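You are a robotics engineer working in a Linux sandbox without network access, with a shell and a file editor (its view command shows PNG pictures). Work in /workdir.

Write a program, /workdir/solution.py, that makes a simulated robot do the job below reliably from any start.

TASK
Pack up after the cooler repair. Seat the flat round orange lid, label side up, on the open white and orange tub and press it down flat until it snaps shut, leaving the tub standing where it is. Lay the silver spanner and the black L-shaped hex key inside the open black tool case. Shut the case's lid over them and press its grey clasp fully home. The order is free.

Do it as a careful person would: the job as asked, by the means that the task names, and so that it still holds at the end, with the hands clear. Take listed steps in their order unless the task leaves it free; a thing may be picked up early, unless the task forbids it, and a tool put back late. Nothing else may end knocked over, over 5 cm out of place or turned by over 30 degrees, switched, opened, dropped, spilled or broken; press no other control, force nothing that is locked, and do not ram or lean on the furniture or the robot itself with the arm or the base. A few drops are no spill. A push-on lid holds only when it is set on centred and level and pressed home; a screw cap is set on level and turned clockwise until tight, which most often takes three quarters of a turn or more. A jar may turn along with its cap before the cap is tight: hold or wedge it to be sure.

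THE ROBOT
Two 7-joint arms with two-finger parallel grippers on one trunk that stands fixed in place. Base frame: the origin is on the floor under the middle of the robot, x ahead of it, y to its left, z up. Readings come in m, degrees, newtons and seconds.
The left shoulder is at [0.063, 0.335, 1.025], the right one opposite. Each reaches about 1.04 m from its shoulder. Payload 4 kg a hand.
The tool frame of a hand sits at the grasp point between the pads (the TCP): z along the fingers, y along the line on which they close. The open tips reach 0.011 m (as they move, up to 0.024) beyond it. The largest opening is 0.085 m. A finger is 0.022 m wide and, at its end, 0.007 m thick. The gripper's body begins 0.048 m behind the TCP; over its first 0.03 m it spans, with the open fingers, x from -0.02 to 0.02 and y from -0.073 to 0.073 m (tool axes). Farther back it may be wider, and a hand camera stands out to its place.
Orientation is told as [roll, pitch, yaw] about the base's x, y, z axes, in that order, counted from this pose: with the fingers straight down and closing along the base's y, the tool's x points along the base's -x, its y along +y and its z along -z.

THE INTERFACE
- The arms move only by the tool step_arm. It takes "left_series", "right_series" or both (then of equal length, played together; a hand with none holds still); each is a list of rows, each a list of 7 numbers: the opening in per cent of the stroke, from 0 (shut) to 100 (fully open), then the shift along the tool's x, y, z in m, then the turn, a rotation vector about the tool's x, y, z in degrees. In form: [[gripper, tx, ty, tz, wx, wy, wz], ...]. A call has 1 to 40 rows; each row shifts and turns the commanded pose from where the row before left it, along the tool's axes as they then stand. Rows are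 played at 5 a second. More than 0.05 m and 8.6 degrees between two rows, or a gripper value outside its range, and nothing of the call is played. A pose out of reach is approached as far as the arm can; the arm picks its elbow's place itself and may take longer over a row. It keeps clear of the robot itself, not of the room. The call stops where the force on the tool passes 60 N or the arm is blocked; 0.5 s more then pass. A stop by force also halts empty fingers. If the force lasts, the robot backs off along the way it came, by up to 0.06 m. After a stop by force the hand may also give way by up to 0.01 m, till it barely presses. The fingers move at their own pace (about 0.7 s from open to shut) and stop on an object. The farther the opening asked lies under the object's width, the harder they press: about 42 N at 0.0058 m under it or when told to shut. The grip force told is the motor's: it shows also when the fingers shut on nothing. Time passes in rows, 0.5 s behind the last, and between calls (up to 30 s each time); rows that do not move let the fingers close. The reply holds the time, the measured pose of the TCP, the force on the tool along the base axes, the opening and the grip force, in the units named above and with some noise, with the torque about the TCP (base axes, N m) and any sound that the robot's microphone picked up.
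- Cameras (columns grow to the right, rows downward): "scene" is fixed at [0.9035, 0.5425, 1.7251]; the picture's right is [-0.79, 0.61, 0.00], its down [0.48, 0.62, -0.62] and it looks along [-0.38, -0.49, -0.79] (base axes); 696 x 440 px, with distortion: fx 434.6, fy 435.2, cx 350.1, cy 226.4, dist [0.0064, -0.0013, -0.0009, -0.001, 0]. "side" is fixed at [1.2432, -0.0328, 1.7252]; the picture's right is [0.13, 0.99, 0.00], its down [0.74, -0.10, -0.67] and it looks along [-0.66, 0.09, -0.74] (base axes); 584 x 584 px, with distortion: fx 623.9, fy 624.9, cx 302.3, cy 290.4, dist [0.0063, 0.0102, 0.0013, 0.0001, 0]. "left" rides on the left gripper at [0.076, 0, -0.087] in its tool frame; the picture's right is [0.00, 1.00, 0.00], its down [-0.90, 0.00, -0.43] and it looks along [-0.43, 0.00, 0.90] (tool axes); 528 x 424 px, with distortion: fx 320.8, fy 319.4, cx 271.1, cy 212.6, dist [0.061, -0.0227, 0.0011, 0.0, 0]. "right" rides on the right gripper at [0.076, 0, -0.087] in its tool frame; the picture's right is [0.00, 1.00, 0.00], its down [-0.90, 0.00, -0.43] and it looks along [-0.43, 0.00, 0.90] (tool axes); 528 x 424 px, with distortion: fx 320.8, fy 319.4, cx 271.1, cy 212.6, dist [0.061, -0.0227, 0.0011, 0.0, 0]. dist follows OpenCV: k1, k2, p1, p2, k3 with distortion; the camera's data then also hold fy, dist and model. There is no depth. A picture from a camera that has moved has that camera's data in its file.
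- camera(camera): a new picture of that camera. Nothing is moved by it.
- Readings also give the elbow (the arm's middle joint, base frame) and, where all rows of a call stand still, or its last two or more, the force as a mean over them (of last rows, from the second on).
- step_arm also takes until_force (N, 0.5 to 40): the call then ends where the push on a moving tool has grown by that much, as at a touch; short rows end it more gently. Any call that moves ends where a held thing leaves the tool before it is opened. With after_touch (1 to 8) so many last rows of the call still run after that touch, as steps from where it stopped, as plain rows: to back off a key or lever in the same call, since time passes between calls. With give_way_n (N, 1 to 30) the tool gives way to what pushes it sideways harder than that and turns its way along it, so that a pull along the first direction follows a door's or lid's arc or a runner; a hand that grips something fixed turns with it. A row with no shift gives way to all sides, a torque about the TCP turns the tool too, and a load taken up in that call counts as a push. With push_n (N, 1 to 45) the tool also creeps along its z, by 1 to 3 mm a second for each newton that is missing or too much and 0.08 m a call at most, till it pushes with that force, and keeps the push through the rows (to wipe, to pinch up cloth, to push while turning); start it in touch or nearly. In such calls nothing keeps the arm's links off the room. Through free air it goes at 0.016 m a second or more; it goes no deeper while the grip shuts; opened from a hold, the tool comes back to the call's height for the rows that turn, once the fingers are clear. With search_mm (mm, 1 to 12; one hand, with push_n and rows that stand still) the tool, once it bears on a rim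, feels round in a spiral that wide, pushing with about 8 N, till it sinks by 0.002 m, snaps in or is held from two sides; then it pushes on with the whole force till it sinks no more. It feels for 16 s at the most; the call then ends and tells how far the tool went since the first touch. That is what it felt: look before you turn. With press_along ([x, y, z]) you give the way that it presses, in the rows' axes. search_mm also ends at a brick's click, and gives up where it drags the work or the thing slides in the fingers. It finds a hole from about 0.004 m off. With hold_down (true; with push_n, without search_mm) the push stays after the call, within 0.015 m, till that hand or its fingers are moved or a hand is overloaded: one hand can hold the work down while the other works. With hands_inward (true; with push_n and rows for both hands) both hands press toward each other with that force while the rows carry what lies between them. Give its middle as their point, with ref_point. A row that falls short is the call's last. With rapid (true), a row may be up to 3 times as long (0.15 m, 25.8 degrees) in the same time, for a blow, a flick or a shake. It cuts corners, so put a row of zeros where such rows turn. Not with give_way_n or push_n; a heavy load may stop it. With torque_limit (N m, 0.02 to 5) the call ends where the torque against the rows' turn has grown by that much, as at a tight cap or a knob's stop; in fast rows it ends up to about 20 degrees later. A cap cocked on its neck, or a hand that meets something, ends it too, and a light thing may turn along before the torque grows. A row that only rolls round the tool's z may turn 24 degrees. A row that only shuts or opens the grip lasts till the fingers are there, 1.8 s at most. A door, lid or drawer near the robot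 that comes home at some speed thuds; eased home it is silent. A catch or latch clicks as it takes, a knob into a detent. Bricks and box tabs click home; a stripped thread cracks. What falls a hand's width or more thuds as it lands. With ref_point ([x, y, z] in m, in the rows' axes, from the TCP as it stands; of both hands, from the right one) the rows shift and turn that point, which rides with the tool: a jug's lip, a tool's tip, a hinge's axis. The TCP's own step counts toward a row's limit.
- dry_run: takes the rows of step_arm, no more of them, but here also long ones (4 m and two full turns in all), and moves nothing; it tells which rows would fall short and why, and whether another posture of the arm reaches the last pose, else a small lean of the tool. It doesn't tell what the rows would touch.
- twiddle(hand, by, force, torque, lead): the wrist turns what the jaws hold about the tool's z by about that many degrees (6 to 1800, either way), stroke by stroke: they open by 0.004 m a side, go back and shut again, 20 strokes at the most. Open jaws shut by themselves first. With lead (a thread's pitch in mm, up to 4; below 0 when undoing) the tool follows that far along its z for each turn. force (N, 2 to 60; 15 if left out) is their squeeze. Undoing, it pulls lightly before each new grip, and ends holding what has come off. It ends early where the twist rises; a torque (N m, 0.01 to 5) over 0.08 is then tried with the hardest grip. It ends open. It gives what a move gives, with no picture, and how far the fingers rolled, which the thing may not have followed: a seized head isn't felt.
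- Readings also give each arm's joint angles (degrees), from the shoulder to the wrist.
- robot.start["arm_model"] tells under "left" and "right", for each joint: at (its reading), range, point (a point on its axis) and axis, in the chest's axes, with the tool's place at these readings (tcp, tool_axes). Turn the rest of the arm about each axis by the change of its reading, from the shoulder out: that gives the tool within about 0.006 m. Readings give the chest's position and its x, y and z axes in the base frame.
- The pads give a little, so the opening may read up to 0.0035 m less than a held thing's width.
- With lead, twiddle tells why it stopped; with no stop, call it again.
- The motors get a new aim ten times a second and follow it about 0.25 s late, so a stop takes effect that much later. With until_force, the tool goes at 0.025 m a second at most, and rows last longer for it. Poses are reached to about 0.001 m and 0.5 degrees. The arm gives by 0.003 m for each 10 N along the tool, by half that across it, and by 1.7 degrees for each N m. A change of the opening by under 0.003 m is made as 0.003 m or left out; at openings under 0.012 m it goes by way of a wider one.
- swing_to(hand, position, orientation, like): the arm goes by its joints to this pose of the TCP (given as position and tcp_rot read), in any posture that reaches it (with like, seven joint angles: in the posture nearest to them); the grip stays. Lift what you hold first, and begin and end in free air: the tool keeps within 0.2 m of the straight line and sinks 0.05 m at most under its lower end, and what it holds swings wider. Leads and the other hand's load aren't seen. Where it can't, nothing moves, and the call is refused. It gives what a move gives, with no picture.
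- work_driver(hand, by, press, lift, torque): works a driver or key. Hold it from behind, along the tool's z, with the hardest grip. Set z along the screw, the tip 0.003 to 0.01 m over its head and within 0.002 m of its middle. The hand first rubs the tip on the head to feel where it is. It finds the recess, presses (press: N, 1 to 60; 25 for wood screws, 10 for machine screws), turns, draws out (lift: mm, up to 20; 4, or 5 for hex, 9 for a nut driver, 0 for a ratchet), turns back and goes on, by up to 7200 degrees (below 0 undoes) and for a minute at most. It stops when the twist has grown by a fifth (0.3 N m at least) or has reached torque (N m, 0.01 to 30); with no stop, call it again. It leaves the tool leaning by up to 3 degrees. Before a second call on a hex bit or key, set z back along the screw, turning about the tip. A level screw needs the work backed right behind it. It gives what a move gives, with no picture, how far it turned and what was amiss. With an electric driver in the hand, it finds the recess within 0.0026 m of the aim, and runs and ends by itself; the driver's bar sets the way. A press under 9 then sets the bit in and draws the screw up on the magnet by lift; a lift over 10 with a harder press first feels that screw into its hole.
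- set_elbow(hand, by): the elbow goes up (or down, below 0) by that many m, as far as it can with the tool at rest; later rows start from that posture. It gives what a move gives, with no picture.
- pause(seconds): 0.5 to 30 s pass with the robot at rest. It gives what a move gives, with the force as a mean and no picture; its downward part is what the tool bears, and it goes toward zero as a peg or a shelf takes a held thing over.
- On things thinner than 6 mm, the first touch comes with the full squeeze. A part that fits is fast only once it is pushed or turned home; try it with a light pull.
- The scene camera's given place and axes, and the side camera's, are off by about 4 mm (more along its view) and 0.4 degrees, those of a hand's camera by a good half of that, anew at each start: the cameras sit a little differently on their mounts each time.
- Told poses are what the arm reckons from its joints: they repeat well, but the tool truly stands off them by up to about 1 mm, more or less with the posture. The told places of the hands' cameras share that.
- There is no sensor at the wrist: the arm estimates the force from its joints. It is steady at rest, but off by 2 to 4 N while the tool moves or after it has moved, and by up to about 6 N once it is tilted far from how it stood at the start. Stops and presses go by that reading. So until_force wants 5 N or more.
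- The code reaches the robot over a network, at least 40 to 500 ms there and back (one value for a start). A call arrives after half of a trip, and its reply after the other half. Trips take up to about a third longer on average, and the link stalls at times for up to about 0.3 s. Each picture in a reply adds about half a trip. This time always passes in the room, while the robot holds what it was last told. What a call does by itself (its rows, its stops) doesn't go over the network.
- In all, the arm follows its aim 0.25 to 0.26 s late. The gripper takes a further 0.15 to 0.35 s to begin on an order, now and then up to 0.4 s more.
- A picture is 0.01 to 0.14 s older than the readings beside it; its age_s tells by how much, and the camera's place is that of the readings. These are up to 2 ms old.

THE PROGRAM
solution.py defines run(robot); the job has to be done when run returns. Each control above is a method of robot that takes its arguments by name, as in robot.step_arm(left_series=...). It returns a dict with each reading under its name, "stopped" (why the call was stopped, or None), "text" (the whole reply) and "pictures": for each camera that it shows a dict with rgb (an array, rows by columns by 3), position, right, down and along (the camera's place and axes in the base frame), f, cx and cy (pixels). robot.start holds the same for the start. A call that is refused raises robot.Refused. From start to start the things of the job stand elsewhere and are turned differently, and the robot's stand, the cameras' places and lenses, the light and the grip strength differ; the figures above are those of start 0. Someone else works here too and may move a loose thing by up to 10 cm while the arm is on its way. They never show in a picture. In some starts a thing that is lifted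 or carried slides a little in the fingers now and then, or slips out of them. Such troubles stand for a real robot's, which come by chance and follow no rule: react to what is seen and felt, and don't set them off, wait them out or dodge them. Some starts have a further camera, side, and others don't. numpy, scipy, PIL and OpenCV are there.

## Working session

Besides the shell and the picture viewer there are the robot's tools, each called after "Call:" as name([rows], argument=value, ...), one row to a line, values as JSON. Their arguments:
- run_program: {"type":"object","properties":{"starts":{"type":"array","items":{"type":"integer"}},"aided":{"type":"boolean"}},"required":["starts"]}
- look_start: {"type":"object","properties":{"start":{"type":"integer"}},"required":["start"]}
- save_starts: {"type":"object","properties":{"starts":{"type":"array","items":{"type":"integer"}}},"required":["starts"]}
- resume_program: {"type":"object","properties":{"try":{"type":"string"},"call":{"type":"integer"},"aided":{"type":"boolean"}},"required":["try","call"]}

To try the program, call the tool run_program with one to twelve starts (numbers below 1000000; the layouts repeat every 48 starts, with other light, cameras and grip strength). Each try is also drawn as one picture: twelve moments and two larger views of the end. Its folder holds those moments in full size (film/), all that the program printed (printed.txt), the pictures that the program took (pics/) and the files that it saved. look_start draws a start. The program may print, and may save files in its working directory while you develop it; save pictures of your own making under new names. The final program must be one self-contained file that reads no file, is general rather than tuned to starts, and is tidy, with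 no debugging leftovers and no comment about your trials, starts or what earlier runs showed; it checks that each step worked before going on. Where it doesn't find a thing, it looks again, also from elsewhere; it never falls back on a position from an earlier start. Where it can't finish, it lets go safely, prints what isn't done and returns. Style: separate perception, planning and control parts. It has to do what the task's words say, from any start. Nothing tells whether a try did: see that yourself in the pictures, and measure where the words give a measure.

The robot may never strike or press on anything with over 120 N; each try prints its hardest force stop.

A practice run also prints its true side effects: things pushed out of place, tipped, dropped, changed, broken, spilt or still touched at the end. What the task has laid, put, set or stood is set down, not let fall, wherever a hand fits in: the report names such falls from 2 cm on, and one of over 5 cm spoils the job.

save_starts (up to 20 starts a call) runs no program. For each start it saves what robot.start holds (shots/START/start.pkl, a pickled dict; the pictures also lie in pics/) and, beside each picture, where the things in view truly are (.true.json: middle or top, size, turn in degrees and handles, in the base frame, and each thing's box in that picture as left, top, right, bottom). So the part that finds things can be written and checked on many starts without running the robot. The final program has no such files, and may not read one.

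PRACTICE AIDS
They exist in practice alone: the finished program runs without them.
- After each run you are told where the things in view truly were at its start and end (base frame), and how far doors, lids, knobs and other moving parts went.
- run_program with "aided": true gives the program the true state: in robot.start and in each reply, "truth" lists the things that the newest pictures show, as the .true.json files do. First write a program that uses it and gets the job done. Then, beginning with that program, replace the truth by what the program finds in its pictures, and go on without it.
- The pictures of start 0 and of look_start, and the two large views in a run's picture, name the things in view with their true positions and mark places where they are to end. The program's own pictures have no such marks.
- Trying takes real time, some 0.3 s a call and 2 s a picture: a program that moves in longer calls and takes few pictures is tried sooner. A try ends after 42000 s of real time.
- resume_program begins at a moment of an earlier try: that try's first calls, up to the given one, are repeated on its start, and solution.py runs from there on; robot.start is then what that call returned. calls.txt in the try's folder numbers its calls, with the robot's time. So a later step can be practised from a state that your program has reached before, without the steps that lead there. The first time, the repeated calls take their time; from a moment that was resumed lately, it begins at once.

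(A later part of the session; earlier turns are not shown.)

View /workdir/tmp/m2.png

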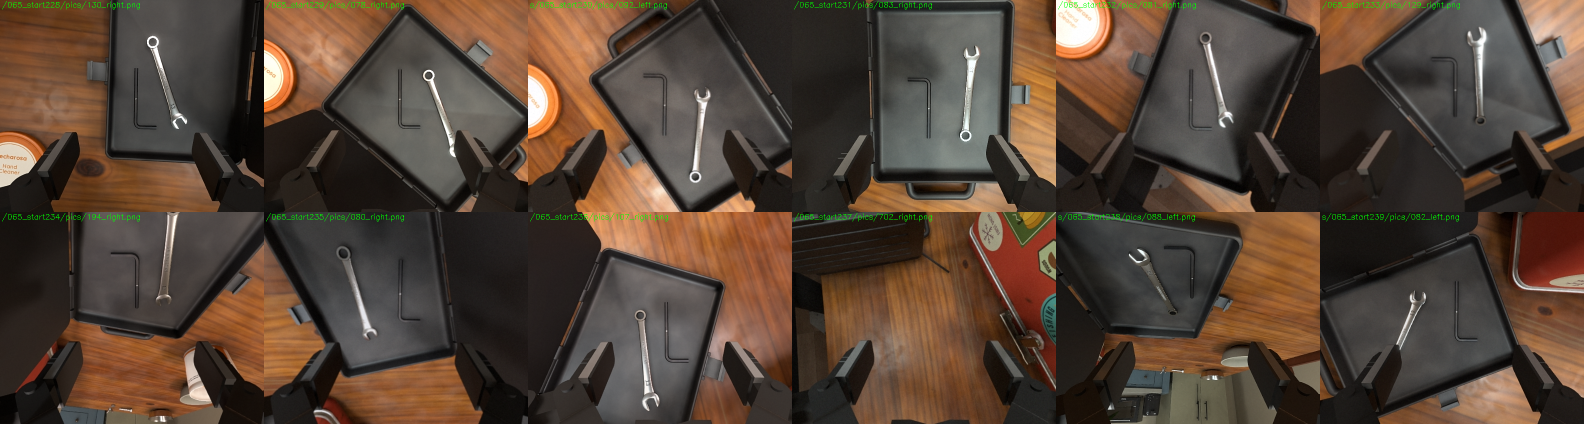

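View /workdir/tmp/m1.png

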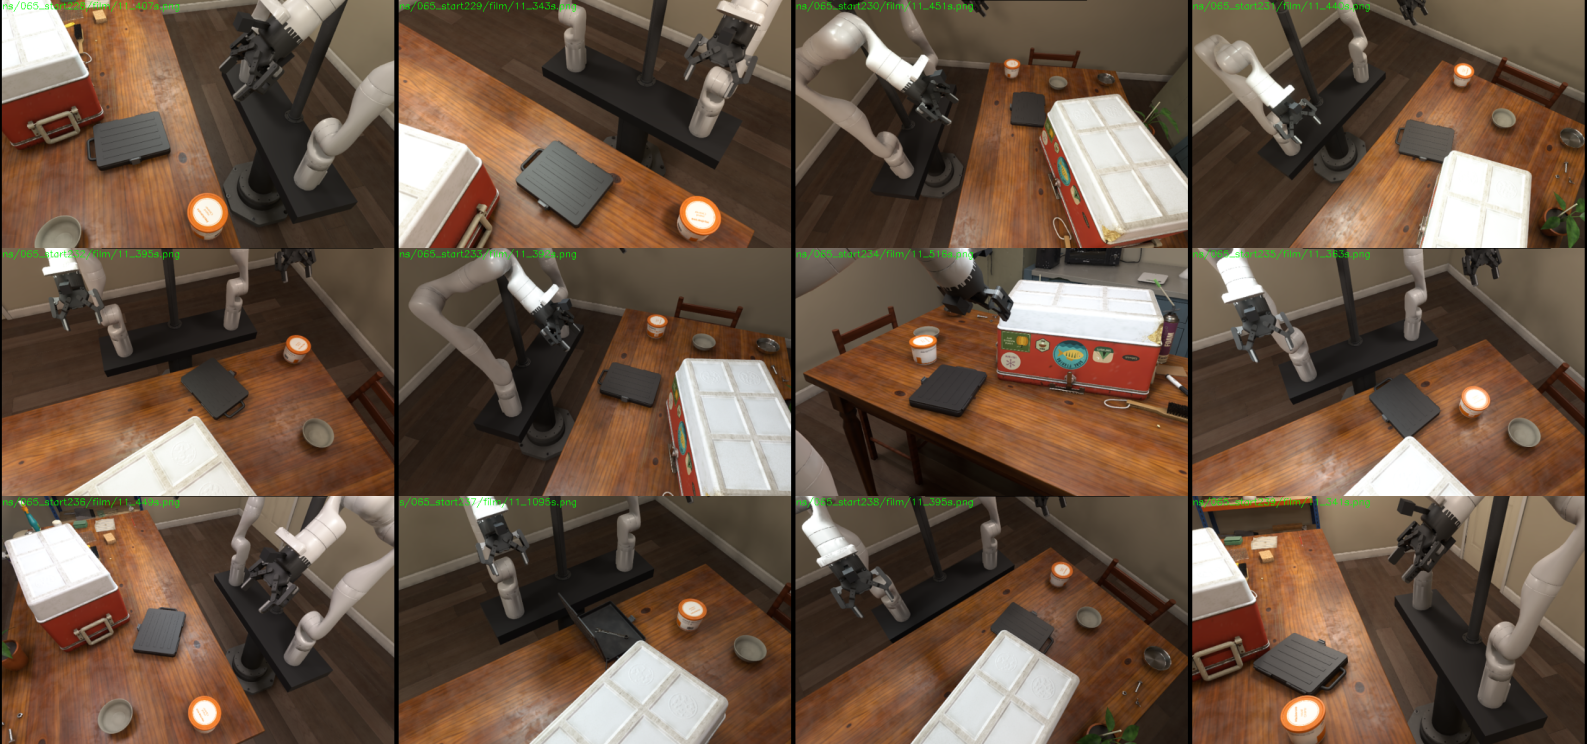

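```bash
cd /workdir && cat src/p4_control.py
```

```text
# ================================================================ control

class Setback(Exception):
    """A step did not go as planned. It may be tried again after a new look."""


class Unseen(Setback):
    """A thing that is needed is not in the pictures."""


class Knock(Unseen):
    """An arm has met something in what was taken for free air."""


def planned(plan, purpose):
    if plan is None:
        raise Setback(f"no way to {purpose}")
    return plan


def seen(thing, name):
    if thing is None:
        raise Unseen(f"the {name} is not seen")
    return thing


class Body:
    """The robot's arms, grippers and cameras, with the last readings and each hand's aim."""
    FAST, BRISK, SLOW, CREEPING = 0.035, 0.018, 0.008, 0.003    # metres a row

    def __init__(self, robot):
        self.robot, self.readings, self.sounds = robot, robot.start, []
        self.arms = {hand: Arm(robot.start, hand) for hand in HANDS}
        self.aims = {hand: self.pose(hand) for hand in HANDS}
        self.openings = dict.fromkeys(HANDS, STROKE)
        self.fixed_cameras = [name for name in robot.start["pictures"] if name not in HANDS]
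        self.mounts = defaultdict(lambda: Mount(np.zeros(3), 0.55))     # as told, until a picture shows better
        for camera, picture in robot.start["pictures"].items():
            self.learn_mount(camera, picture)

    def pose(self, hand):
        turned = Rotation.from_euler("xyz", self.readings[hand + "_tcp_rot"], degrees=True)
        return Pose(np.array(self.readings[hand + "_position"]), turned.as_matrix() @ FINGERS_DOWN)

    def posture(self, hand):
        return np.radians(self.readings[hand + "_joint angles"])

    def width(self, hand):
        return self.readings[hand + "_grip_width"]

    def force(self, hand):
        return np.array(self.readings[hand + "_wrist_force"])

    def is_at(self, hand, goal, slack=0.004):
        pose = self.pose(hand)
        return np.linalg.norm(goal.p - pose.p) < slack and np.linalg.norm(turn_between(pose.R, goal.R)) < 500 * slack

    def learn_mount(self, camera, picture):
        if camera in HANDS and self.width(camera) > STROKE - 0.001 and self.mounts[camera].quality < 0.75:
            self.mounts[camera] = max(self.mounts[camera], find_mount(picture), key=lambda mount: mount.quality)

    def picture(self, camera):
        picture = self.call("camera", camera=camera)["pictures"][camera]
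        self.learn_mount(camera, picture)
        return picture

    def balls(self):
        """Balls that fill both hands and arms as they stand."""
        hands = [carried(hand_balls(self.width(hand)), [self.pose(hand)])[0] for hand in HANDS]
        return np.vstack(hands + [self.arms[hand].link_balls(self.posture(hand)) for hand in HANDS])

    def call(self, control, **arguments):
        try:
            return getattr(self.robot, control)(**arguments)
        except self.robot.Refused as refusal:
            raise Setback(f"{control} was refused: {refusal}") from None

    def note(self, reply):
        self.readings = reply
        self.sounds += re.findall(r"heard: (\w+)", reply["text"])

    def series(self, hand, way):
        """Rows that lead through these poses with the hand's present opening."""
        grip = 100 * self.openings[hand] / STROKE
        return [[float(x) for x in (grip, *(b.p - a.p) @ a.R, *turn_between(a.R, b.R))] for a, b in zip(way, way[1:])]

    def play(self, hand, way, **how):
        """Plays the way's rows, and tells whether they ran to their end."""
        rows = self.series(hand, way)
        for first in range(0, len(rows), 40):
            self.note(self.call("step_arm", **{hand + "_series": rows[first:first + 40]}, **how))
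            if self.readings["stopped"]:
                self.aims[hand] = self.pose(hand)
                return False
        self.aims[hand] = way[-1]
        return True

    def can_follow(self, hand, poses):
        """Asks the robot whether the arm reaches all along this way from where it stands."""
        rows = self.series(hand, traced([self.aims[hand], *poses], 0.15, 30))
        return "fall short" not in self.call("dry_run", **{hand + "_series": rows[:40]})["text"]

    def follow(self, hand, poses, pace, **how):
        """Goes through the poses, and tells whether nothing stopped the hand."""
        return self.play(hand, traced([self.aims[hand], *poses], pace, min(8.0, 300 * pace)), **how)

    def stoppage(self, hand):
        """The setback that it means when a move through free air has been stopped."""
        reason = self.readings["stopped"]
        return (Setback if "held thing" in reason else Knock)(f"the {hand} arm was stopped: {reason}")

    def move(self, hand, poses, pace=FAST):
        """A move through free air, which has to arrive."""
        for slack in (0.002, 0.005):
            if not self.follow(hand, poses, pace):
                raise self.stoppage(hand)
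            if self.is_at(hand, poses[-1], slack):
                return
            self.aims[hand], poses, pace = self.pose(hand), poses[-1:], self.SLOW
        raise Setback(f"the {hand} hand fell short")

    def feel(self, hand, goal, force=6):
        """Goes gently toward the goal, and tells whether it touched something on the way."""
        return not self.follow(hand, [goal], self.CREEPING, until_force=force)

    def press(self, hand, direction, force, rows=6, **how):
        """Presses on the spot, and tells whether the arm could keep the force up."""
        along = (direction @ self.pose(hand).R).tolist()
        kept = self.play(hand, [self.aims[hand]] * (rows + 1), push_n=force, press_along=along, **how)
        self.aims[hand] = self.pose(hand)
        return kept

    def press_briefly(self, hand, direction, force):
        """From a touch, aims so deep that the arm's give makes this force, and comes back."""
        touch = self.pose(hand)
        deep = shifted(touch, force * self.arms[hand].give(touch.p) * direction)
        self.follow(hand, [deep, deep, touch], self.BRISK)

    def ease_off(self, hand, shift):
        """Leaves a thing that the hand has pressed on, without sliding along it."""
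        self.follow(hand, [shifted(self.aims[hand], shift)], self.SLOW)
        self.aims[hand] = self.pose(hand)

    def grip(self, hand, opening):
        if opening != self.openings[hand]:
            self.openings[hand] = opening
            self.play(hand, [self.aims[hand]] * 3)

    def swing(self, hand, goal, like, halvings=2):
        """Goes by the joints to the pose, in the posture nearest to like; in parts, if the whole is refused."""
        orientation = Rotation.from_matrix(goal.R @ FINGERS_DOWN).as_euler("xyz", degrees=True)
        try:
            self.note(self.call("swing_to", hand=hand, position=goal.p.tolist(), orientation=orientation.tolist(),
                                like=np.degrees(like).tolist()))
        except Setback:
            if not halvings:
                raise
            middle = (self.posture(hand) + like) / 2
            self.swing(hand, self.arms[hand].forward(middle)[0], middle, halvings - 1)
            self.swing(hand, goal, like, halvings - 1)
        if self.readings["stopped"]:
            self.aims[hand] = self.pose(hand)
            raise self.stoppage(hand)
        self.aims[hand] = goal

    def travel(self, plan):
        """Goes to the plan's first pose by the plan's route."""
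        hand, goal = plan.hand, plan.poses[0]
        if plan.load is None:
            self.grip(hand, STROKE)
        if plan.route is None:
            self.move(hand, [goal], self.FAST if plan.load is None else self.BRISK)
        else:
            for q in plan.route[:-1]:
                self.swing(hand, self.arms[hand].forward(q)[0], q)
            self.swing(hand, goal, plan.route[-1])


class Station:
    """The robot at the bench: it looks, keeps the scene up to date, and takes its hands to places."""
    VIEWPOINTS = ([("left", 0.44, 0.0)],
                  [("left", 0.58, 0.15), ("left", 0.3, 0.22), ("left", 0.36, 0.55),
                   ("right", 0.58, -0.15), ("right", 0.34, -0.62)])

    def __init__(self, robot):
        self.body, self.scene = Body(robot), Scene()
        self.at_work = {}   # for each hand, the plan to whose start it went last
        self.failed = []    # plans that ended in a setback; others are preferred
        self.searched = []  # places from which a tool was sought in vain
        self.overviews = []     # the fixed cameras' last pictures of the case

    def view(self, camera):
        picture = self.body.picture(camera)
        return View(picture, self.body.balls(), self.body.mounts[camera].shift, self.scene)

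    def planner(self):
        return Planner(self.body.arms, self.scene, {hand: self.body.posture(hand) for hand in HANDS}, self.failed)

    def go(self, plan):
        """Takes the hand to the plan's start, in a posture from which it can carry the plan out."""
        body, hand = self.body, plan.hand
        self.at_work.pop(hand, None)
        if plan.route is None and not body.can_follow(hand, plan.poses):
            planner = self.planner()
            planner.find_route(plan, planner.other_arm(hand))
        try:
            planned(plan if plan.route or body.can_follow(hand, plan.poses[:1]) else None, f"turn the {hand} arm")
            body.travel(plan)
        except Setback:
            if plan.load is None or body.width(hand) > 0.003:   # a load that slips is not the plan's fault
                self.failed.append(plan)
            raise
        if len(plan.poses) > 1:
            self.at_work[hand] = plan
        return plan

    def go_by(self, options, purpose):
        return self.go(planned(self.planner().best(options), purpose))

    def go_anyhow(self, options, purpose):
        planner, options = self.planner(), list(options)
        return self.go(planned(planner.best(options) or planner.squeezing().best(options), purpose))

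    def park(self, *hands):
        for hand in hands or sorted(HANDS, key=lambda hand: (-self.body.pose(hand).p[2].round(2), hand == "left")):
            options = parking_options(hand)
            if not self.body.is_at(hand, options[0].poses[0], 0.01):
                self.go_anyhow(options, f"draw the {hand} arm back")

    def withdraw(self):
        """After a setback: the hands let go and leave by the way they came."""
        body = self.body
        for hand, plan in list(self.at_work.items()):
            self.failed.append(plan)
            with contextlib.suppress(Setback):
                if not body.is_at(hand, plan.poses[0], 0.02):
                    if body.width(hand) > body.openings[hand] + 0.002:
                        body.grip(hand, min(body.width(hand) + 0.015, STROKE))
                    body.ease_off(hand, -0.035 * body.pose(hand).R[:, 2])
                    body.move(hand, plan.poses[:1], body.BRISK)
        self.at_work.clear()

    @contextlib.contextmanager
    def forgiving(self, is_done):
        """A setback that comes when the step's aim is met only makes the hands withdraw."""
        try:
            yield
        except Setback:
            if not is_done():
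                raise
            self.withdraw()

    def glance(self):
        """Looks over the bench from where the hands are parked."""
        self.park()
        self.take_in([self.view(hand) for hand in HANDS])

    def survey(self, thorough=False):
        """Looks over the bench from more places."""
        body, scene = self.body, self.scene
        self.park()
        views = [self.view(hand) for hand in HANDS]
        for hand, x, y in self.VIEWPOINTS[0] + self.VIEWPOINTS[1] * thorough:
            self.park(other_hand(hand))
            plan = self.planner().best([Option(0, hand, [survey_pose(y, x)], STROKE)])
            if plan:
                views.append(self.view(self.go(plan).hand))
        self.park()
        if thorough:
            views += [self.view(camera) for camera in body.fixed_cameras]
        scene.bench = seen(find_bench(views) or scene.bench, "bench")
        scene.cooler = scene.cooler or find_cooler(views, scene.bench)
        self.take_in(views)
        scene.clutter = find_clutter(views, scene.bench, scene.standing())

    def take_in(self, views):
        scene = self.scene
        others = scene.standing(but=("case", "clasp", "tub", "lid"))
        case = find_case(views, scene.bench, others, scene.case) or find_case(views, scene.bench, others)
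        if case:
            scene.move_case(case)
        scene.case_in_sight = case is not None
        scene.lid = find_lid(views, scene)
        if not scene.lid_is_on_tub():
            scene.tub = find_tub(views, scene)
        elif scene.tub is None or level_gap(scene.tub, scene.lid) > 0.03:
            scene.tub = on_bench(*scene.lid[:2], TUB_HEIGHT)
        scene.lid_upturned = scene.lid is None
        if scene.lid_upturned:
            scene.lid = find_upturned_lid(views, scene)
        known = scene.standing()
        scene.clutter = [odd for odd in scene.clutter if all(thing.distance(odd.centre) > 0.02 for thing in known)]
        tools = [find_tool(views, kind, scene) for kind in TOOLS if kind not in scene.stowed]
        scene.tools = {tool.kind: tool for tool in tools if tool}
        scene.last_known.update({kind: tool.origin for kind, tool in scene.tools.items()})

    def case(self):
        return seen(self.scene.case if self.scene.case_in_sight else None, "case")

    def check_case(self, hand):
        """Measures the case anew with this hand's camera, and tells how far off it was."""
        scene, before = self.scene, self.scene.case
        case = find_case([self.view(hand)], scene.bench, scene.standing(but=("case", "clasp")), before, True)
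        if case is None:
            raise Setback("the case is not seen from close by")
        scene.move_case(case)
        return case.moved_from(before)

    def confirm_case(self, hand):
        """The last look before the hand goes to the case."""
        if self.check_case(hand) > 0.02:
            raise Setback("the case is not where it was")
        self.scene.case_handled = True

    def case_has_left(self):
        """Whether the fixed cameras show that the case has left its place since they were last asked."""
        before, self.overviews = self.overviews, [self.view(camera) for camera in self.body.fixed_cameras]
        return any(has_left(*pair, self.scene.case) for pair in zip(before, self.overviews))

    def track_case(self, free_hand):
        """Keeps track of the case while the other hand is at work, and tells whether it has moved."""
        if not self.case_has_left():
            return False
        self.go_by(viewing_options(self.planner(), self.scene.case.origin, [free_hand]), "look at the case")
        try:
            return self.check_case(free_hand) > 0.012
        finally:
            self.park(free_hand)

    def confirm_tool(self, hand, tool, slack):
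        """The last look before the hand goes to a tool. If it lies elsewhere, the next try starts from there."""
< truncated lines 334-504 >
...")
    hand, (_, astride, *arc, sliding_off, away) = plan.hand, plan.poses
    station.confirm_case(hand)
    body.move(hand, [backed_off(astride, 0.035)], body.BRISK)
    if body.feel(hand, astride, 8):
        raise Setback("the fingers met the case's lid")
    body.grip(hand, plan.opening)
    body.move(hand, arc, 0.006)
    body.move(hand, [sliding_off], body.CREEPING)
    body.move(hand, [away], body.BRISK)
    scene.case = Case(*scene.case.origin[:2], scene.case.yaw, 0)
    station.glance()
    if station.case().opening > 0:
        station.failed.append(plan)
        raise Setback("the case's lid did not come down")


def come_down_on(body, hand, pose, name, slack=0.005):
    """The finger tips feel for a top, which they should find in this pose."""
    body.move(hand, [shifted(pose, 0.016 * UP)], body.BRISK)
    body.feel(hand, shifted(pose, -0.01 * UP))
    if abs(body.pose(hand).p[2] - pose.p[2]) > slack:
        raise Setback(f"the {name} is not felt where it should be")


def draw_along(body, hand, shift, depth):
    """The finger tips bear on what they touch, by aiming this deep into it, and slide it."""
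    bearing = shifted(body.pose(hand), -depth * UP)
    drawn = shifted(bearing, shift + 0.003 * unit(shift))   # the arm lags under the drag
    body.follow(hand, [bearing, drawn], 0.006)
    return drawn


def drag_case(station, shift):
    body, scene = station.body, station.scene
    plan = station.go_by(case_drag_options(station.planner(), station.case(), shift), "slide the case")
    hand, down = plan.hand, plan.poses[2]
    station.confirm_case(hand)
    body.grip(hand, plan.opening)
    come_down_on(body, hand, down, "shut case", 0.007)
    draw_along(body, hand, shift, 0.012)
    scene.move_case(scene.case.put(*(scene.case.origin + shift)[:2], scene.case.yaw))
    scene.case_handled = True
    body.ease_off(hand, 0.04 * UP)
    body.move(hand, plan.poses[-1:], body.BRISK)


def hold_case(station, pinch):
    """The other hand bears on the shut lid, so that the case stays put when its clasp is pressed."""
    body = station.body
    plan = station.go(planned(plan_holding(station.planner(), pinch, station.scene.case), "hold the case"))
    body.grip(plan.hand, 0)
    come_down_on(body, plan.hand, plan.poses[-1], "shut case")
    station.scene.case_handled = True
    firmest = min(body.arms[plan.hand].firmest_push(plan.poses[-1].p), 45 if station.scene.clasp_is_stiff else 38)
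    for force in (firmest, 0.8 * firmest, 0.6 * firmest):
        body.press(plan.hand, -UP, 0.7 * force)
        if body.press(plan.hand, -UP, force, hold_down=True):
            return plan
    raise Setback("the case cannot be held down")


def raise_flap(body, case, pinch):
    """Pinches the flap lightly and swings it up, unless it stands up already."""
    hand = pinch.hand
    above, beside, *arc = clasp_lift(case, pinch.lean, pinch.side)
    body.grip(hand, PINCH_OPENING)
    body.move(hand, [above], body.BRISK)
    if body.feel(hand, beside, 8):
        raise Setback("the fingers met something over the clasp")
    body.grip(hand, Case.FLAP_WIDTH - 0.0025)
    if body.width(hand) > Case.FLAP_WIDTH + 0.004:
        raise Setback("the fingers hold something wider than the clasp")
    if body.width(hand) > Case.FLAP_WIDTH - 0.002:
        body.follow(hand, arc, 0.002)
    body.grip(hand, PINCH_OPENING)


def press_clasp(body, case, pinch):
    """Presses ever harder on the raised flap, until it clicks or the case slides off."""
    hand, ahead = pinch.hand, case.axes[:, 0]
    before = clasp_push(case, pinch.lean, pinch.side)
    body.move(hand, [shifted(before, 0.006 * ahead)], body.SLOW)
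    body.grip(hand, 0)
    body.feel(hand, shifted(before, -0.04 * ahead), 8)
    if pinch.lean < 0:      # the tips' edge bears on the flap: higher up it has more leverage
        body.ease_off(hand, 0.006 * ahead)
        higher = shifted(body.aims[hand], (before.p[2] + 0.007 - body.aims[hand].p[2]) * UP)
        body.move(hand, [higher], body.SLOW)
        body.feel(hand, shifted(higher, -0.015 * ahead), 8)
    downward = np.clip((pinch.lean + 8) / 80, 0, 0.27)    # just enough not to ride up the flap
    for force in (15, 22, 28, 33, 37, 41, 45):
        kept = body.press(hand, unit(-ahead - downward * UP), force, rows=8)
        if not kept or "click" in body.sounds or (before.p - body.pose(hand).p) @ ahead > 0.06:
            break
    body.ease_off(hand, 0.04 * unit(ahead + 0.25 * UP))
    body.move(hand, pinch.poses[:1], body.BRISK)


def close_clasp(station):
    """Does the next thing toward a clasped case, and tells whether the clasp has clicked home."""
    body, scene = station.body, station.scene
    if station.case().opening > 0:
        shut_case(station)
    shift = planned(plan_case_shift(station.planner(), scene), "reach the clasp")
    if shift.any():
        drag_case(station, shift)
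        return False
    pinch = station.go(planned(plan_clasping(station.planner(), scene.case), "reach the clasp"))
    station.confirm_case(pinch.hand)
    hold = hold_case(station, pinch)
    station.confirm_case(pinch.hand)
    body.sounds.clear()
    with station.forgiving(lambda: "click" in body.sounds):
        raise_flap(body, scene.case, pinch)
        press_clasp(body, scene.case, pinch)
        body.ease_off(hold.hand, 0.05 * UP)
        body.move(hold.hand, hold.poses[:1], body.BRISK)
    if "click" not in body.sounds:
        scene.clasp_is_stiff = True
        raise Setback("the clasp did not click")
    return True


def put_case_back(station):
    """Slides the case back if the robot has moved it, and tells whether it was seen in its place."""
    shift = station.scene.case_home - station.case().origin
    if np.linalg.norm(shift) < 0.02:
        return True
    drag_case(station, shift)
    return False


# ---------------------------------------------------------------- the orange lid

def slide_lid(station):
    """Draws the lid with a finger tip until its rim juts over the bench's edge."""
    body, scene = station.body, station.scene
    goal = planned(plan_lid_slide(station.planner(), scene), "take the lid")
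    plan = station.go_by(stroke_options(station.planner(), [scene.lid, goal], ("lid", "bench")), "slide the lid")
    hand, R = plan.hand, plan.poses[0].R
    for _ in range(4):
        view = station.view(hand)
        lid = find_lying_lid(view, scene)
        if lid is None or level_gap(lid, scene.lid) > 0.025:
            raise Setback("the lid is not where it was")
        scene.lid, scene.bench = lid, find_bench_edge(view, scene.bench, goal)
        if abs(scene.bench.depth(lid) - OVER_EDGE) < 0.005 and level_gap(lid, goal) < 0.02:
            return station.park(hand)
        goal = goal - (scene.bench.depth(goal) - OVER_EDGE) * scene.bench.axes[:, 0]
        body.grip(hand, 0)
        come_down_on(body, hand, tip_on(lid - scene.lid_upturned * LID_SKIRT * UP, R), "lid")
        drawn = draw_along(body, hand, goal - lid, 0.003)
        body.move(hand, [shifted(drawn, 0.02 * UP), backed_off(drawn, 0.12)], body.BRISK)
        body.grip(hand, STROKE)
        scene.lid = goal
    raise Setback("the lid does not follow the finger")


def take_lid(station):
    """Grips the jutting lid by its rim; gives the plan, and the lid's place in the hand's axes."""
    body, scene = station.body, station.scene
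    plan = station.go(planned(plan_lid_grip(station.planner(), scene, scene.lid), "take the lid"))
    hand, grip = plan.hand, plan.poses[1]
    body.grip(hand, plan.opening)
    if body.feel(hand, grip, 8) and not body.is_at(hand, grip, 0.003):
        raise Setback("the fingers met something at the lid")
    body.grip(hand, 0)
    if not holds(body, hand, LID_HEIGHT):
        raise Setback("the lid is not in the fingers")
    return plan, label_in_hand(scene.lid, scene.lid_upturned, grip)


def see_held_lid(station, hand, in_hand, view):
    """The lid's place in the hand's axes as this picture shows it, or None."""
    pose = station.body.pose(hand)
    expected = pose.p + pose.R @ in_hand
    lid = find_lid([view], station.scene, [expected[2] - BENCH], expected)
    if lid is not None and level_gap(lid, expected) < 0.045:
        return (lid - pose.p) @ pose.R
    return None


def bring_lid(station, hand, in_hand):
    """Brings the lid beside the tub, where the other hand's camera sees both; gives them and the picture."""
    body, scene, watcher = station.body, station.scene, other_hand(hand)
    R, eyes = body.aims[hand].R, []
    for _ in range(4):
        plan = station.go_by(lid_place_options(hand, scene.tub, in_hand, R), "bring the lid to the tub")
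        station.go(planned(plan_watching(station.planner(), plan, scene.tub, eyes), "watch the lid"))
        view = station.view(watcher)
        held, tub = see_held_lid(station, hand, in_hand, view), find_tub([view], scene)
        if held is None or tub is None:
            eyes.append(view.eye)
        elif level_gap(tub, scene.tub) < 0.02:
            return held, tub, view
        else:
            in_hand, scene.tub = held, tub
        station.park(watcher)
    raise Setback("lid and tub are not seen side by side")


def lower_lid(station, hand, in_hand):
    """Lowers the lid onto the tub's rim, watched all the way; gives the tub and the poses that follow."""
    body = station.body
    in_hand, tub, first_view = bring_lid(station, hand, in_hand)
    R = body.aims[hand].R
    body.move(hand, lid_place_poses(tub, in_hand, R)[1:2], body.SLOW)
    held = see_held_lid(station, hand, in_hand, station.view(other_hand(hand)))
    in_hand = in_hand if held is None else held
    hover, above, laid, *rest = lid_place_poses(tub, in_hand, R)
    body.move(hand, [above], body.SLOW)
    body.feel(hand, laid, 8)
    hiding = [lid_block(pose.p + R @ in_hand) for pose in (hover, laid)]
    tub_stands = looks_unchanged(first_view, station.view(other_hand(hand)), tub_block(tub), hiding)
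    if not (tub_stands and holds(body, hand, LID_HEIGHT)):
        body.move(hand, [above, shifted(hover, 0.02 * UP)], body.SLOW)
        raise Setback("the lid has slipped out" if tub_stands else "the tub is not where it was")
    return tub, rest


def return_lid(station, hand, in_hand, R):
    """Lays the held lid back on the bench; R are axes of the hand in which its label is up."""
    body = station.body
    with contextlib.suppress(Setback):
        station.park(other_hand(hand))
    for _ in range(3):
        with contextlib.suppress(Setback):
            if holds(body, hand, LID_HEIGHT):
                options = lid_return_options(station.scene.bench, hand, in_hand, R)
                _, above, down, away = station.go_anyhow(options, "put the lid back").poses
                body.move(hand, [above], body.SLOW)
                body.feel(hand, down, 8)
                body.grip(hand, LID_OPENING)
                del station.at_work[hand]
                body.move(hand, [away], body.SLOW)
                station.scene.lid = on_bench(*(down.p + down.R @ in_hand)[:2], LID_HEIGHT)


def lay_lid(station):
    """Carries the lid to the tub, lays it on the rim and pushes it on into its seat."""
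    body, scene = station.body, station.scene
    taking, in_hand = take_lid(station)
    hand, scene.lid = taking.hand, None
    try:
        body.move(hand, taking.poses[2:], body.SLOW)
        tub, (clear, before, pushed, away) = lower_lid(station, hand, in_hand)
    except Setback:
        if holds(body, hand, LID_HEIGHT):
            return_lid(station, hand, in_hand, taking.poses[-1].R)
        raise
    body.grip(hand, LID_OPENING)
    body.move(hand, [clear], body.SLOW)
    body.grip(hand, 0)
    body.move(hand, [before], body.SLOW)
    body.follow(hand, [pushed], 0.002, until_force=10)
    body.move(hand, [before, away], body.SLOW)
    lid = seen(find_lid([station.view(other_hand(hand))], scene, [LID_ON_TUB], tub), "lid")
    if level_gap(lid, tub) > 0.03:
        raise Setback("the lid is not on the tub")
    scene.lid = scene.tub + lid - tub
    station.park(other_hand(hand), hand)


def feel_lid_slope(body, hand, R, middle):
    """Feels round the lid's middle; gives the direction in which it rises, times the height that it gains."""
    heights = []
    for way in LID_PROBES:
        come_down_on(body, hand, tip_on(middle + way, R), "lid", 0.009)
        heights.append(body.pose(hand).p[2])
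        body.ease_off(hand, 0.014 * UP)
    return np.mean([2 * height * unit(way) for height, way in zip(heights, LID_PROBES)], axis=0)


def seat_lid(body, hand, R, lid, middle):
    """Draws the loose lid until it drops level into its seat.

    Off the middle, its skirt rests on the rim, and the side to which it has to go stands higher.
    A finger tip on that side rocks it level, so that it slides without catching.
    """
    for _ in range(5):
        slope = feel_lid_slope(body, hand, R, middle)
        if np.linalg.norm(slope) < 0.0008:
            return
        come_down_on(body, hand, tip_on(lid + 0.035 * unit(slope), R), "lid", 0.009)
        draw_along(body, hand, max(level_gap(lid, middle), 0.005) * unit(slope), 0.003)
        body.ease_off(hand, 0.016 * UP)
        lid = middle
    raise Setback("the lid does not lie level on the tub")


def press_until_snap(body, hand):
    """Presses down ever harder; with short pushes, where the arm is too far out to keep the force up."""
    steady = True
    for force in (15, 22, 28, 33, 39, 45):
        steady = steady and body.press(hand, -UP, force)
        if not steady and "snap" not in body.sounds:
            body.press_briefly(hand, -UP, 1.1 * force)
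        if "snap" in body.sounds:
            return


def press_lid(station):
    """A finger tip seats the loose lid, and presses on its middle until it snaps."""
    body, scene = station.body, station.scene
    plan = station.go_by(lid_press_options(station.planner(), scene.lid), "press the lid")
    hand, R = plan.hand, plan.poses[0].R
    lid = find_lid([station.view(hand)], scene, [LID_ON_TUB], scene.lid)
    if lid is None or level_gap(lid, scene.lid) > 0.02:
        raise Setback("the tub is not where it was")
    middle = lid + (scene.tub - scene.lid) * (1, 1, 0)
    body.sounds.clear()
    with station.forgiving(lambda: "snap" in body.sounds):
        body.grip(hand, 0)
        seat_lid(body, hand, R, lid, middle)
        come_down_on(body, hand, tip_on(middle, R), "lid", 0.008)
        press_until_snap(body, hand)
        body.ease_off(hand, 0.04 * UP)
        body.move(hand, plan.poses[-2:], body.BRISK)
    if "snap" not in body.sounds:
        raise Setback("the lid did not snap")


def seal_tub(station):
    """Puts the lid on the tub, if it is not there, and snaps it shut."""
    seen(station.scene.lid, "lid")
    seen(station.scene.tub, "tub")
    if not station.scene.lid_is_on_tub():
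        slide_lid(station)
        lay_lid(station)
    press_lid(station)
    return True
```

```bash
cd /workdir && cat runs/065_start237/printed.txt | head -60; cat src/p5_job.py
```

```text
setback: the right arm was stopped: stopped in row 11 (right hand): the held thing left the tool; the commanded pose is now the measured one
setback: the right arm was stopped: stopped in row 14 (right hand): the held thing left the tool; the commanded pose is now the measured one
setback: the right arm was stopped: stopped in row 16 (right hand): the held thing left the tool; the commanded pose is now the measured one
setback: the hex key is not seen
setback: the hex key is not seen
setback: the hex key is not seen
setback: the hex key is not seen
setback: the hex key is not seen
setback: the hex key is not seen
setback: the hex key is not seen
setback: the hex key is not seen
setback: no way to reach the hex key
setback: the hex key is not seen
setback: no way to reach the hex key
not done: the hex key is not in the case; the case is not shut and clasped


# ================================================================ the job

TRIES, ROUNDS = 9, 2


def carry_out(station, step):
    """Repeats a step, each time after a new look, until it tells that it is done."""
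    search, knocks = station.scene.bench is None, 0
    for tried in range(TRIES):
        try:
            if search:
                station.survey(thorough=tried > 0)
            else:
                station.glance()
            search = False
            if step(station):
                return True
            station.failed += station.at_work.values()      # if that has changed nothing, another way is preferred
        except (Setback, ValueError) as setback:    # a fit may break down on a poor picture
            print(f"setback: {setback}")
            search = search or isinstance(setback, Unseen)
            station.withdraw()
            knocks += isinstance(setback, Knock)
            if knocks > 1:
                break
    return False


Step = namedtuple("Step", "action needs if_undone")

STOW_SPANNER = Step(lambda station: stow_tool(station, SPANNER), (), "the spanner is not in the case")
STOW_HEX_KEY = Step(lambda station: stow_tool(station, HEX_KEY), (), "the hex key is not in the case")
CLOSE_CASE = Step(close_clasp, (STOW_SPANNER, STOW_HEX_KEY), "the case is not shut and clasped")
SEAL_TUB = Step(seal_tub, (), "the lid is not snapped onto the tub")


def run(robot):
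    station = Station(robot)
    undone, case_in_place = [STOW_SPANNER, STOW_HEX_KEY, CLOSE_CASE, SEAL_TUB], True
    for step in undone * ROUNDS:
        if step in undone and not any(needed in undone for needed in step.needs):
            if carry_out(station, step.action):
                undone.remove(step)
            if step is CLOSE_CASE:
                case_in_place = carry_out(station, put_case_back)
    with contextlib.suppress(Setback):
        station.park()
    faults = [step.if_undone for step in undone] + ["the case is not back in its place"] * (not case_in_place)
    print("not done: " + "; ".join(faults) if faults else "done")
```

```bash
cd /workdir && sed -n 332,508p src/p4_control.py
```

```text
    def confirm_tool(self, hand, tool, slack):
        """The last look before the hand goes to a tool. If it lies elsewhere, the next try starts from there."""
        found = find_tool_again(self.view(hand), tool, self.scene)
        if found is None or found.moved_from(tool) > slack:
            self.scene.seen_close[tool.kind] = found
            raise Setback(f"the {tool.kind.name} is not where it was")
        found.level = tool.level
        return found

    def look_for(self, kind):
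        """The tool, sought from a new side where it was last known to be, and in the case."""
        place = self.scene.last_known.get(kind, self.case().at(0.02, 0, 0))
        plan = self.go_by(viewing_options(self.planner(), place, avoid=self.searched), f"look for the {kind.name}")
        view = self.view(plan.hand)
        self.park(plan.hand)
        tool = find_stray_tool(view, kind, self.scene, place)
        if tool is None:
            self.searched.append(view.eye)
        return tool


# ---------------------------------------------------------------- the tools

def holds(body, hand, width):
    return max(width - 0.004, 0.003) < body.width(hand) < width + 0.004


def pick_tool(station, tool, plan):
    """Takes the tool up, and gives it as it lay and the pose in which it was gripped."""
    body, hand, kind = station.body, station.go(plan).hand, tool.kind
    found = station.confirm_tool(hand, tool, 0.035 if station.scene.may_lean(tool) else 0.02)
    off_middle = plan.off_middle
    if "case" in plan.touches:      # the fingers keep their distance from the wall
        off_middle += (tool.origin - found.origin) @ found.axes[:, 0]
        station.scene.case_handled = True
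    grip = tool_grip_pose(found, plan.lean, plan.side, off_middle)
    body.grip(hand, plan.opening)
    body.move(hand, [backed_off(grip, 0.02)], body.BRISK)
    if body.feel(hand, grip, 8) and not body.is_at(hand, grip, 0.002):
        raise Setback(f"the fingers met something over the {kind.name}")
    body.follow(hand, [shifted(grip, -0.004 * UP)], body.CREEPING)     # or the fingers ride up as they shut
    body.grip(hand, 0)
    if holds(body, hand, kind.grip_width):
        body.move(hand, [lifted_tool(found, grip)], body.SLOW)
    if not holds(body, hand, kind.grip_width):
        raise Setback(f"the {kind.name} is not in the fingers")
    del station.at_work[hand]
    return found, grip


def carry_tool(station, hand, tool, grip, placing):
    """Takes the lifted tool to over its place, and on to a new one if the case is moved meanwhile."""
    body = station.body
    station.track_case(other_hand(hand))
    for _ in range(3):
        planner = station.planner()
        plans = itertools.islice(planner.plans(placing(planner, station.scene, hand, tool, grip)), 8)
        plan = next((plan for plan in plans if body.can_follow(hand, plan.poses[1:])), None)
        body.move(hand, planned(plan, f"lay the {tool.kind.name} down").poses[1:-3])
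        if not station.track_case(other_hand(hand)):
            return plan
    raise Setback("the case does not stay put")


def lay_tool(body, plan, kind):
    hand, (*_, down, over, away) = plan.hand, plan.poses
    body.move(hand, [shifted(down, 0.02 * UP)], body.BRISK)
    if not holds(body, hand, kind.grip_width):
        raise Setback(f"the {kind.name} has slipped out")
    if body.feel(hand, down, 8) and not body.is_at(hand, down, 0.012):
        body.move(hand, [over], body.BRISK)
        raise Setback(f"the {kind.name} met something on its way down")
    body.grip(hand, plan.opening)
    body.move(hand, [over, away], body.BRISK)
    return plan.laid


def transfer_tool(station, tool, plan, placing):
    """Picks the tool up and lays it down by one of placing's options; if that fails, on the bench."""
    body, hand, kind = station.body, plan.hand, tool.kind
    tool, grip = pick_tool(station, tool, plan)
    try:
        return lay_tool(body, carry_tool(station, hand, tool, grip, placing), kind)
    except Setback:
        if holds(body, hand, kind.grip_width):
            lay_tool(body, carry_tool(station, hand, tool, grip, relay_options), kind)
        raise
    finally:
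        station.scene.last_known[kind] = on_bench(*body.pose(hand).p[:2])


def rake_tool(station, tool, plan):
    body, hand, (_, above, down, drawn, *away) = station.body, station.go(plan).hand, plan.poses
    station.confirm_tool(hand, tool, 0.012)
    body.grip(hand, plan.opening)
    body.move(hand, [above], body.BRISK)
    body.feel(hand, down)
    body.follow(hand, [drawn], body.SLOW, until_force=12)
    body.move(hand, away, body.BRISK)


def sweep_tool(station, tool, plan):
    body, scene, hand, (_, before, past, *away) = station.body, station.scene, station.go(plan).hand, plan.poses
    body.grip(hand, 0)
    body.move(hand, [shifted(before, 0.02 * UP)], body.BRISK)
    scene.case_handled, scene.last_known[tool.kind] = True, tool.origin
    if body.feel(hand, before, 8):
        raise Setback(f"the fingers met something beside the {tool.kind.name}")
    body.follow(hand, [past], body.SLOW, until_force=8)
    scene.swept.append(tool)
    body.move(hand, away, body.BRISK)


def free_tool(station, tool, plan):
    """Draws the tool away from what hems it in, with a finger tip."""
    body, hand, (_, down, drawn, *away) = station.body, station.go(plan).hand, plan.poses
    body.grip(hand, 0)
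    come_down_on(body, hand, shifted(down, 0.003 * UP), tool.kind.name, 0.012)
    station.scene.case_handled = True
    station.scene.last_known[tool.kind] = tool.origin + drawn.p - down.p
    body.follow(hand, [shifted(body.aims[hand], drawn.p - down.p)], 0.006, push_n=12,
                press_along=(-UP @ down.R).tolist())
    body.aims[hand] = body.pose(hand)
    body.move(hand, away, body.BRISK)


def check_stowed(station, hand, laid):
    """Looks at the tool that has just been laid in the case."""
    body, scene, kind = station.body, station.scene, laid.kind
    body.grip(hand, STROKE)
    if station.case_has_left():
        raise Setback("the case is not where it was")
    tool = find_tool([station.view(hand)], kind, scene, laid.origin, IN_CASE) or laid
    if scene.case.bears(tool):
        raise Setback(f"the {kind.name} does not lie flat in the case")
    return tool


def bring_within_reach(station, tool):
    """Moves a tool that cannot be taken to the case from where it lies."""
    scene, planner = station.scene, station.planner()
    relay = plan_tool_transfer(planner, scene, tool, relay_options)
    if relay:
        return transfer_tool(station, tool, relay, relay_options)
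    for move, options in ((sweep_tool, sweeping_options), (rake_tool, raking_options), (free_tool, freeing_options)):
        plan = planner.best(options(planner, scene, tool))
        if plan:
            return move(station, tool, plan)
    raise Setback(f"no way to reach the {tool.kind.name}")


def stow_tool(station, kind):
    """Lays the tool in the case, or else brings it to where that can be done; tells whether it is in."""
    scene = station.scene
    station.case()
    station.case_has_left()
    tool = seen(scene.seen_close.pop(kind, None) or scene.tools.get(kind) or station.look_for(kind), kind.name)
    plan = plan_tool_transfer(station.planner(), scene, tool, stowing_options)
    if plan:
        scene.stowed[kind] = check_stowed(station, plan.hand, transfer_tool(station, tool, plan, stowing_options))
    elif tool.level == IN_CASE and not scene.may_lean(tool):
        scene.stowed[kind] = tool
    else:
        bring_within_reach(station, tool)
    return kind in scene.stowed


# ---------------------------------------------------------------- the case

def shut_case(station):
    """Takes the lid's edge loosely between the fingers and eases it down."""
    body, scene = station.body, station.scene
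    plan = station.go_by(lowering_options(scene.case), "reach the case's lid")
    hand, (_, astride, *arc, sliding_off, away) = plan.hand, plan.poses
    station.confirm_case(hand)
    body.move(hand, [backed_off(astride, 0.035)], body.BRISK)
    if body.feel(hand, astride, 8):
```

```bash
cd /workdir && grep -n "^def \|^class " src/p2_perception.py src/p3_planning.py src/p1_things.py | cut -c1-170
```

```text
src/p2_perception.py:3:class View:
src/p2_perception.py:99:def climb(score, start, steps, halvings=3):
src/p2_perception.py:117:def agreement(contrast, full):
src/p2_perception.py:122:def work_area(height, step, around=None, reach=0.16):
src/p2_perception.py:129:def peaks(scores, count, apart):
src/p2_perception.py:148:def find_mount(picture):
src/p2_perception.py:168:def find_border(views, origin, inward, span, offsets, tilts):
src/p2_perception.py:189:def find_bench(views):
src/p2_perception.py:200:def find_bench_edge(view, bench, near):
src/p2_perception.py:208:def fit_silhouette(views, evidence, shape, starts, steps):
src/p2_perception.py:218:def find_cooler(views, bench):
src/p2_perception.py:237:def case_evidence(view, bench):
src/p2_perception.py:245:def block_outline(view, block, spacing):
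src/p2_perception.py:262:def outline_agreement(view, tint, block, spacing, gap):
src/p2_perception.py:269:def fit_case_outline(views, case):
src/p2_perception.py:284:def find_case(views, bench, others, last=None, lid_known=False):
src/p2_perception.py:338:def disc_agreement(view, image, radius, centres):
src/p2_perception.py:346:def label_agreement(view, centres):
src/p2_perception.py:351:def rim_agreement(view, centres):
src/p2_perception.py:361:def find_circle(view, image, agree, radius, height, accept, around=None):
src/p2_perception.py:376:def disc_mean(view, image, centre, radii):
src/p2_perception.py:381:def has_room(scene, centre):
src/p2_perception.py:386:def best_sighting(sightings, least):
src/p2_perception.py:391:def find_lid(views, scene, heights=(LID_HEIGHT, LID_ON_TUB), around=None):
src/p2_perception.py:407:def find_upturned_lid(views, scene, around=None):
src/p2_perception.py:422:def find_lying_lid(view, scene):
src/p2_perception.py:429:def find_tub(views, scene):
src/p2_perception.py:442:def looks_unchanged(before, after, thing, hiding):
src/p2_perception.py:449:def has_left(before, after, case):
src/p2_perception.py:457:def find_clutter(views, bench, known):
src/p2_perception.py:473:def tool_probes(kind):
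src/p2_perception.py:493:def contrast_on_bench(view, kind, scene):
src/p2_perception.py:500:def contrast_in_case(view, kind, scene):
src/p2_perception.py:513:def contrast_across_wall(view, kind, scene):
src/p2_perception.py:523:def has_tool_colour(view, kind, points):
src/p2_perception.py:535:def credit(scene, kind, level, points, yaw):
src/p2_perception.py:550:def centred_spanner(view, image, spanner):
src/p2_perception.py:570:class ToolSearch:
src/p2_perception.py:641:def find_tool(views, kind, scene, around=None, level=ON_BENCH):
src/p2_perception.py:647:def find_tool_again(view, tool, scene):
src/p2_perception.py:655:def find_stray_tool(view, kind, scene, around):
src/p3_planning.py:6:def tip_reach(opening):
src/p3_planning.py:14:def hand_balls(opening):
src/p3_planning.py:28:def carried(balls, poses):
src/p3_planning.py:35:class Arm:
src/p3_planning.py:132:class Option:
src/p3_planning.py:152:def loaded_hand(opening, load):
src/p3_planning.py:158:class Planner:
src/p3_planning.py:352:def survey_pose(y, x=0.44):
src/p3_planning.py:357:def parking_options(hand):
src/p3_planning.py:363:def viewing_options(planner, target, hands=HANDS, avoid=()):
src/p3_planning.py:381:def tip_on(point, R, opening=0.0):
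src/p3_planning.py:390:def backed_off(pose, far):
src/p3_planning.py:394:def fingertip_axes(planner, hand, point, leans, swivels):
src/p3_planning.py:403:def stroke_options(planner, points, touches, leans=(0, 12, 22, 31, 38)):
src/p3_planning.py:418:def tool_opening(kind):
src/p3_planning.py:422:def tool_grip_pose(tool, lean, side, off_middle):
src/p3_planning.py:427:def lifted_tool(tool, grip):
src/p3_planning.py:431:def tool_grip_options(tool, scene):
src/p3_planning.py:452:def tool_load(tool, grip):
src/p3_planning.py:458:def carrying_ways(case, a, b):
src/p3_planning.py:476:def fall_risk(bench, corners):
src/p3_planning.py:484:def turning_along(corners, R, angle):
src/p3_planning.py:490:def tool_place_options(planner, scene, hand, tool, grip, places, level, costs_of):
src/p3_planning.py:519:def room_between(outlines, tools):
src/p3_planning.py:525:def room_on_bench(outlines, scene, kind):
src/p3_planning.py:532:def stowing_options(planner, scene, hand, tool, grip):
src/p3_planning.py:548:def relay_options(planner, scene, hand, tool, grip):
src/p3_planning.py:564:def plan_tool_transfer(planner, scene, tool, placing):
src/p3_planning.py:586:def raking_options(planner, scene, tool):
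src/p3_planning.py:601:def sweeping_options(planner, scene, tool):
src/p3_planning.py:615:def freeing_options(planner, scene, tool):
src/p3_planning.py:637:def straddle_poses(case, side, z, radius, flip):
src/p3_planning.py:656:def lowering_options(case):
src/p3_planning.py:673:def clasp_pose(case, R, out, up):
src/p3_planning.py:680:def clasp_axes(case, lean, side):
src/p3_planning.py:684:def clasp_lift(case, lean, side):
src/p3_planning.py:693:def clasp_push(case, lean, side):
src/p3_planning.py:698:def clasp_options(case):
src/p3_planning.py:708:def holding_poses(case, back, R):
src/p3_planning.py:713:def holding_options(planner, hand, case):
src/p3_planning.py:722:def plan_clasping(planner, case):
src/p3_planning.py:734:def plan_holding(planner, pinch, case):
src/p3_planning.py:742:def case_drag_options(planner, case, shift):
src/p3_planning.py:754:def plan_case_shift(planner, scene):
src/p3_planning.py:789:def lid_grip_pose(bench, lid, yaw, roll):
src/p3_planning.py:797:def rolling_over(pose):
src/p3_planning.py:802:def lid_grip_options(bench, lid, upturned):
src/p3_planning.py:813:def label_in_hand(lid, upturned, grip):
src/p3_planning.py:818:def lid_load(in_hand):
src/p3_planning.py:825:def lid_place_poses(tub, in_hand, R):
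src/p3_planning.py:838:def lid_place_options(hand, tub, in_hand, R):
src/p3_planning.py:844:def lid_return_options(bench, hand, in_hand, R):
src/p3_planning.py:859:def lid_press_options(planner, lid):
src/p3_planning.py:864:def plan_watching(planner, placing, tub, avoid=()):
src/p3_planning.py:871:def plan_lid_grip(planner, scene, lid):
src/p3_planning.py:889:def plan_lid_slide(planner, scene):
src/p1_things.py:13:def on_bench(x, y, height=0.0):
src/p1_things.py:17:def upright_cylinder(foot, radius, height, margin=0.005):
src/p1_things.py:21:def tub_block(rim):
src/p1_things.py:25:def lid_block(top):
src/p1_things.py:29:class Placed:
src/p1_things.py:46:class Bench(Placed):
src/p1_things.py:61:class Cooler(Placed):
src/p1_things.py:75:class Case(Placed):
src/p1_things.py:165:class Tool(Placed):
src/p1_things.py:195:class ToolKind:
src/p1_things.py:211:def on_spanner(x, y):
src/p1_things.py:218:class Scene:
```

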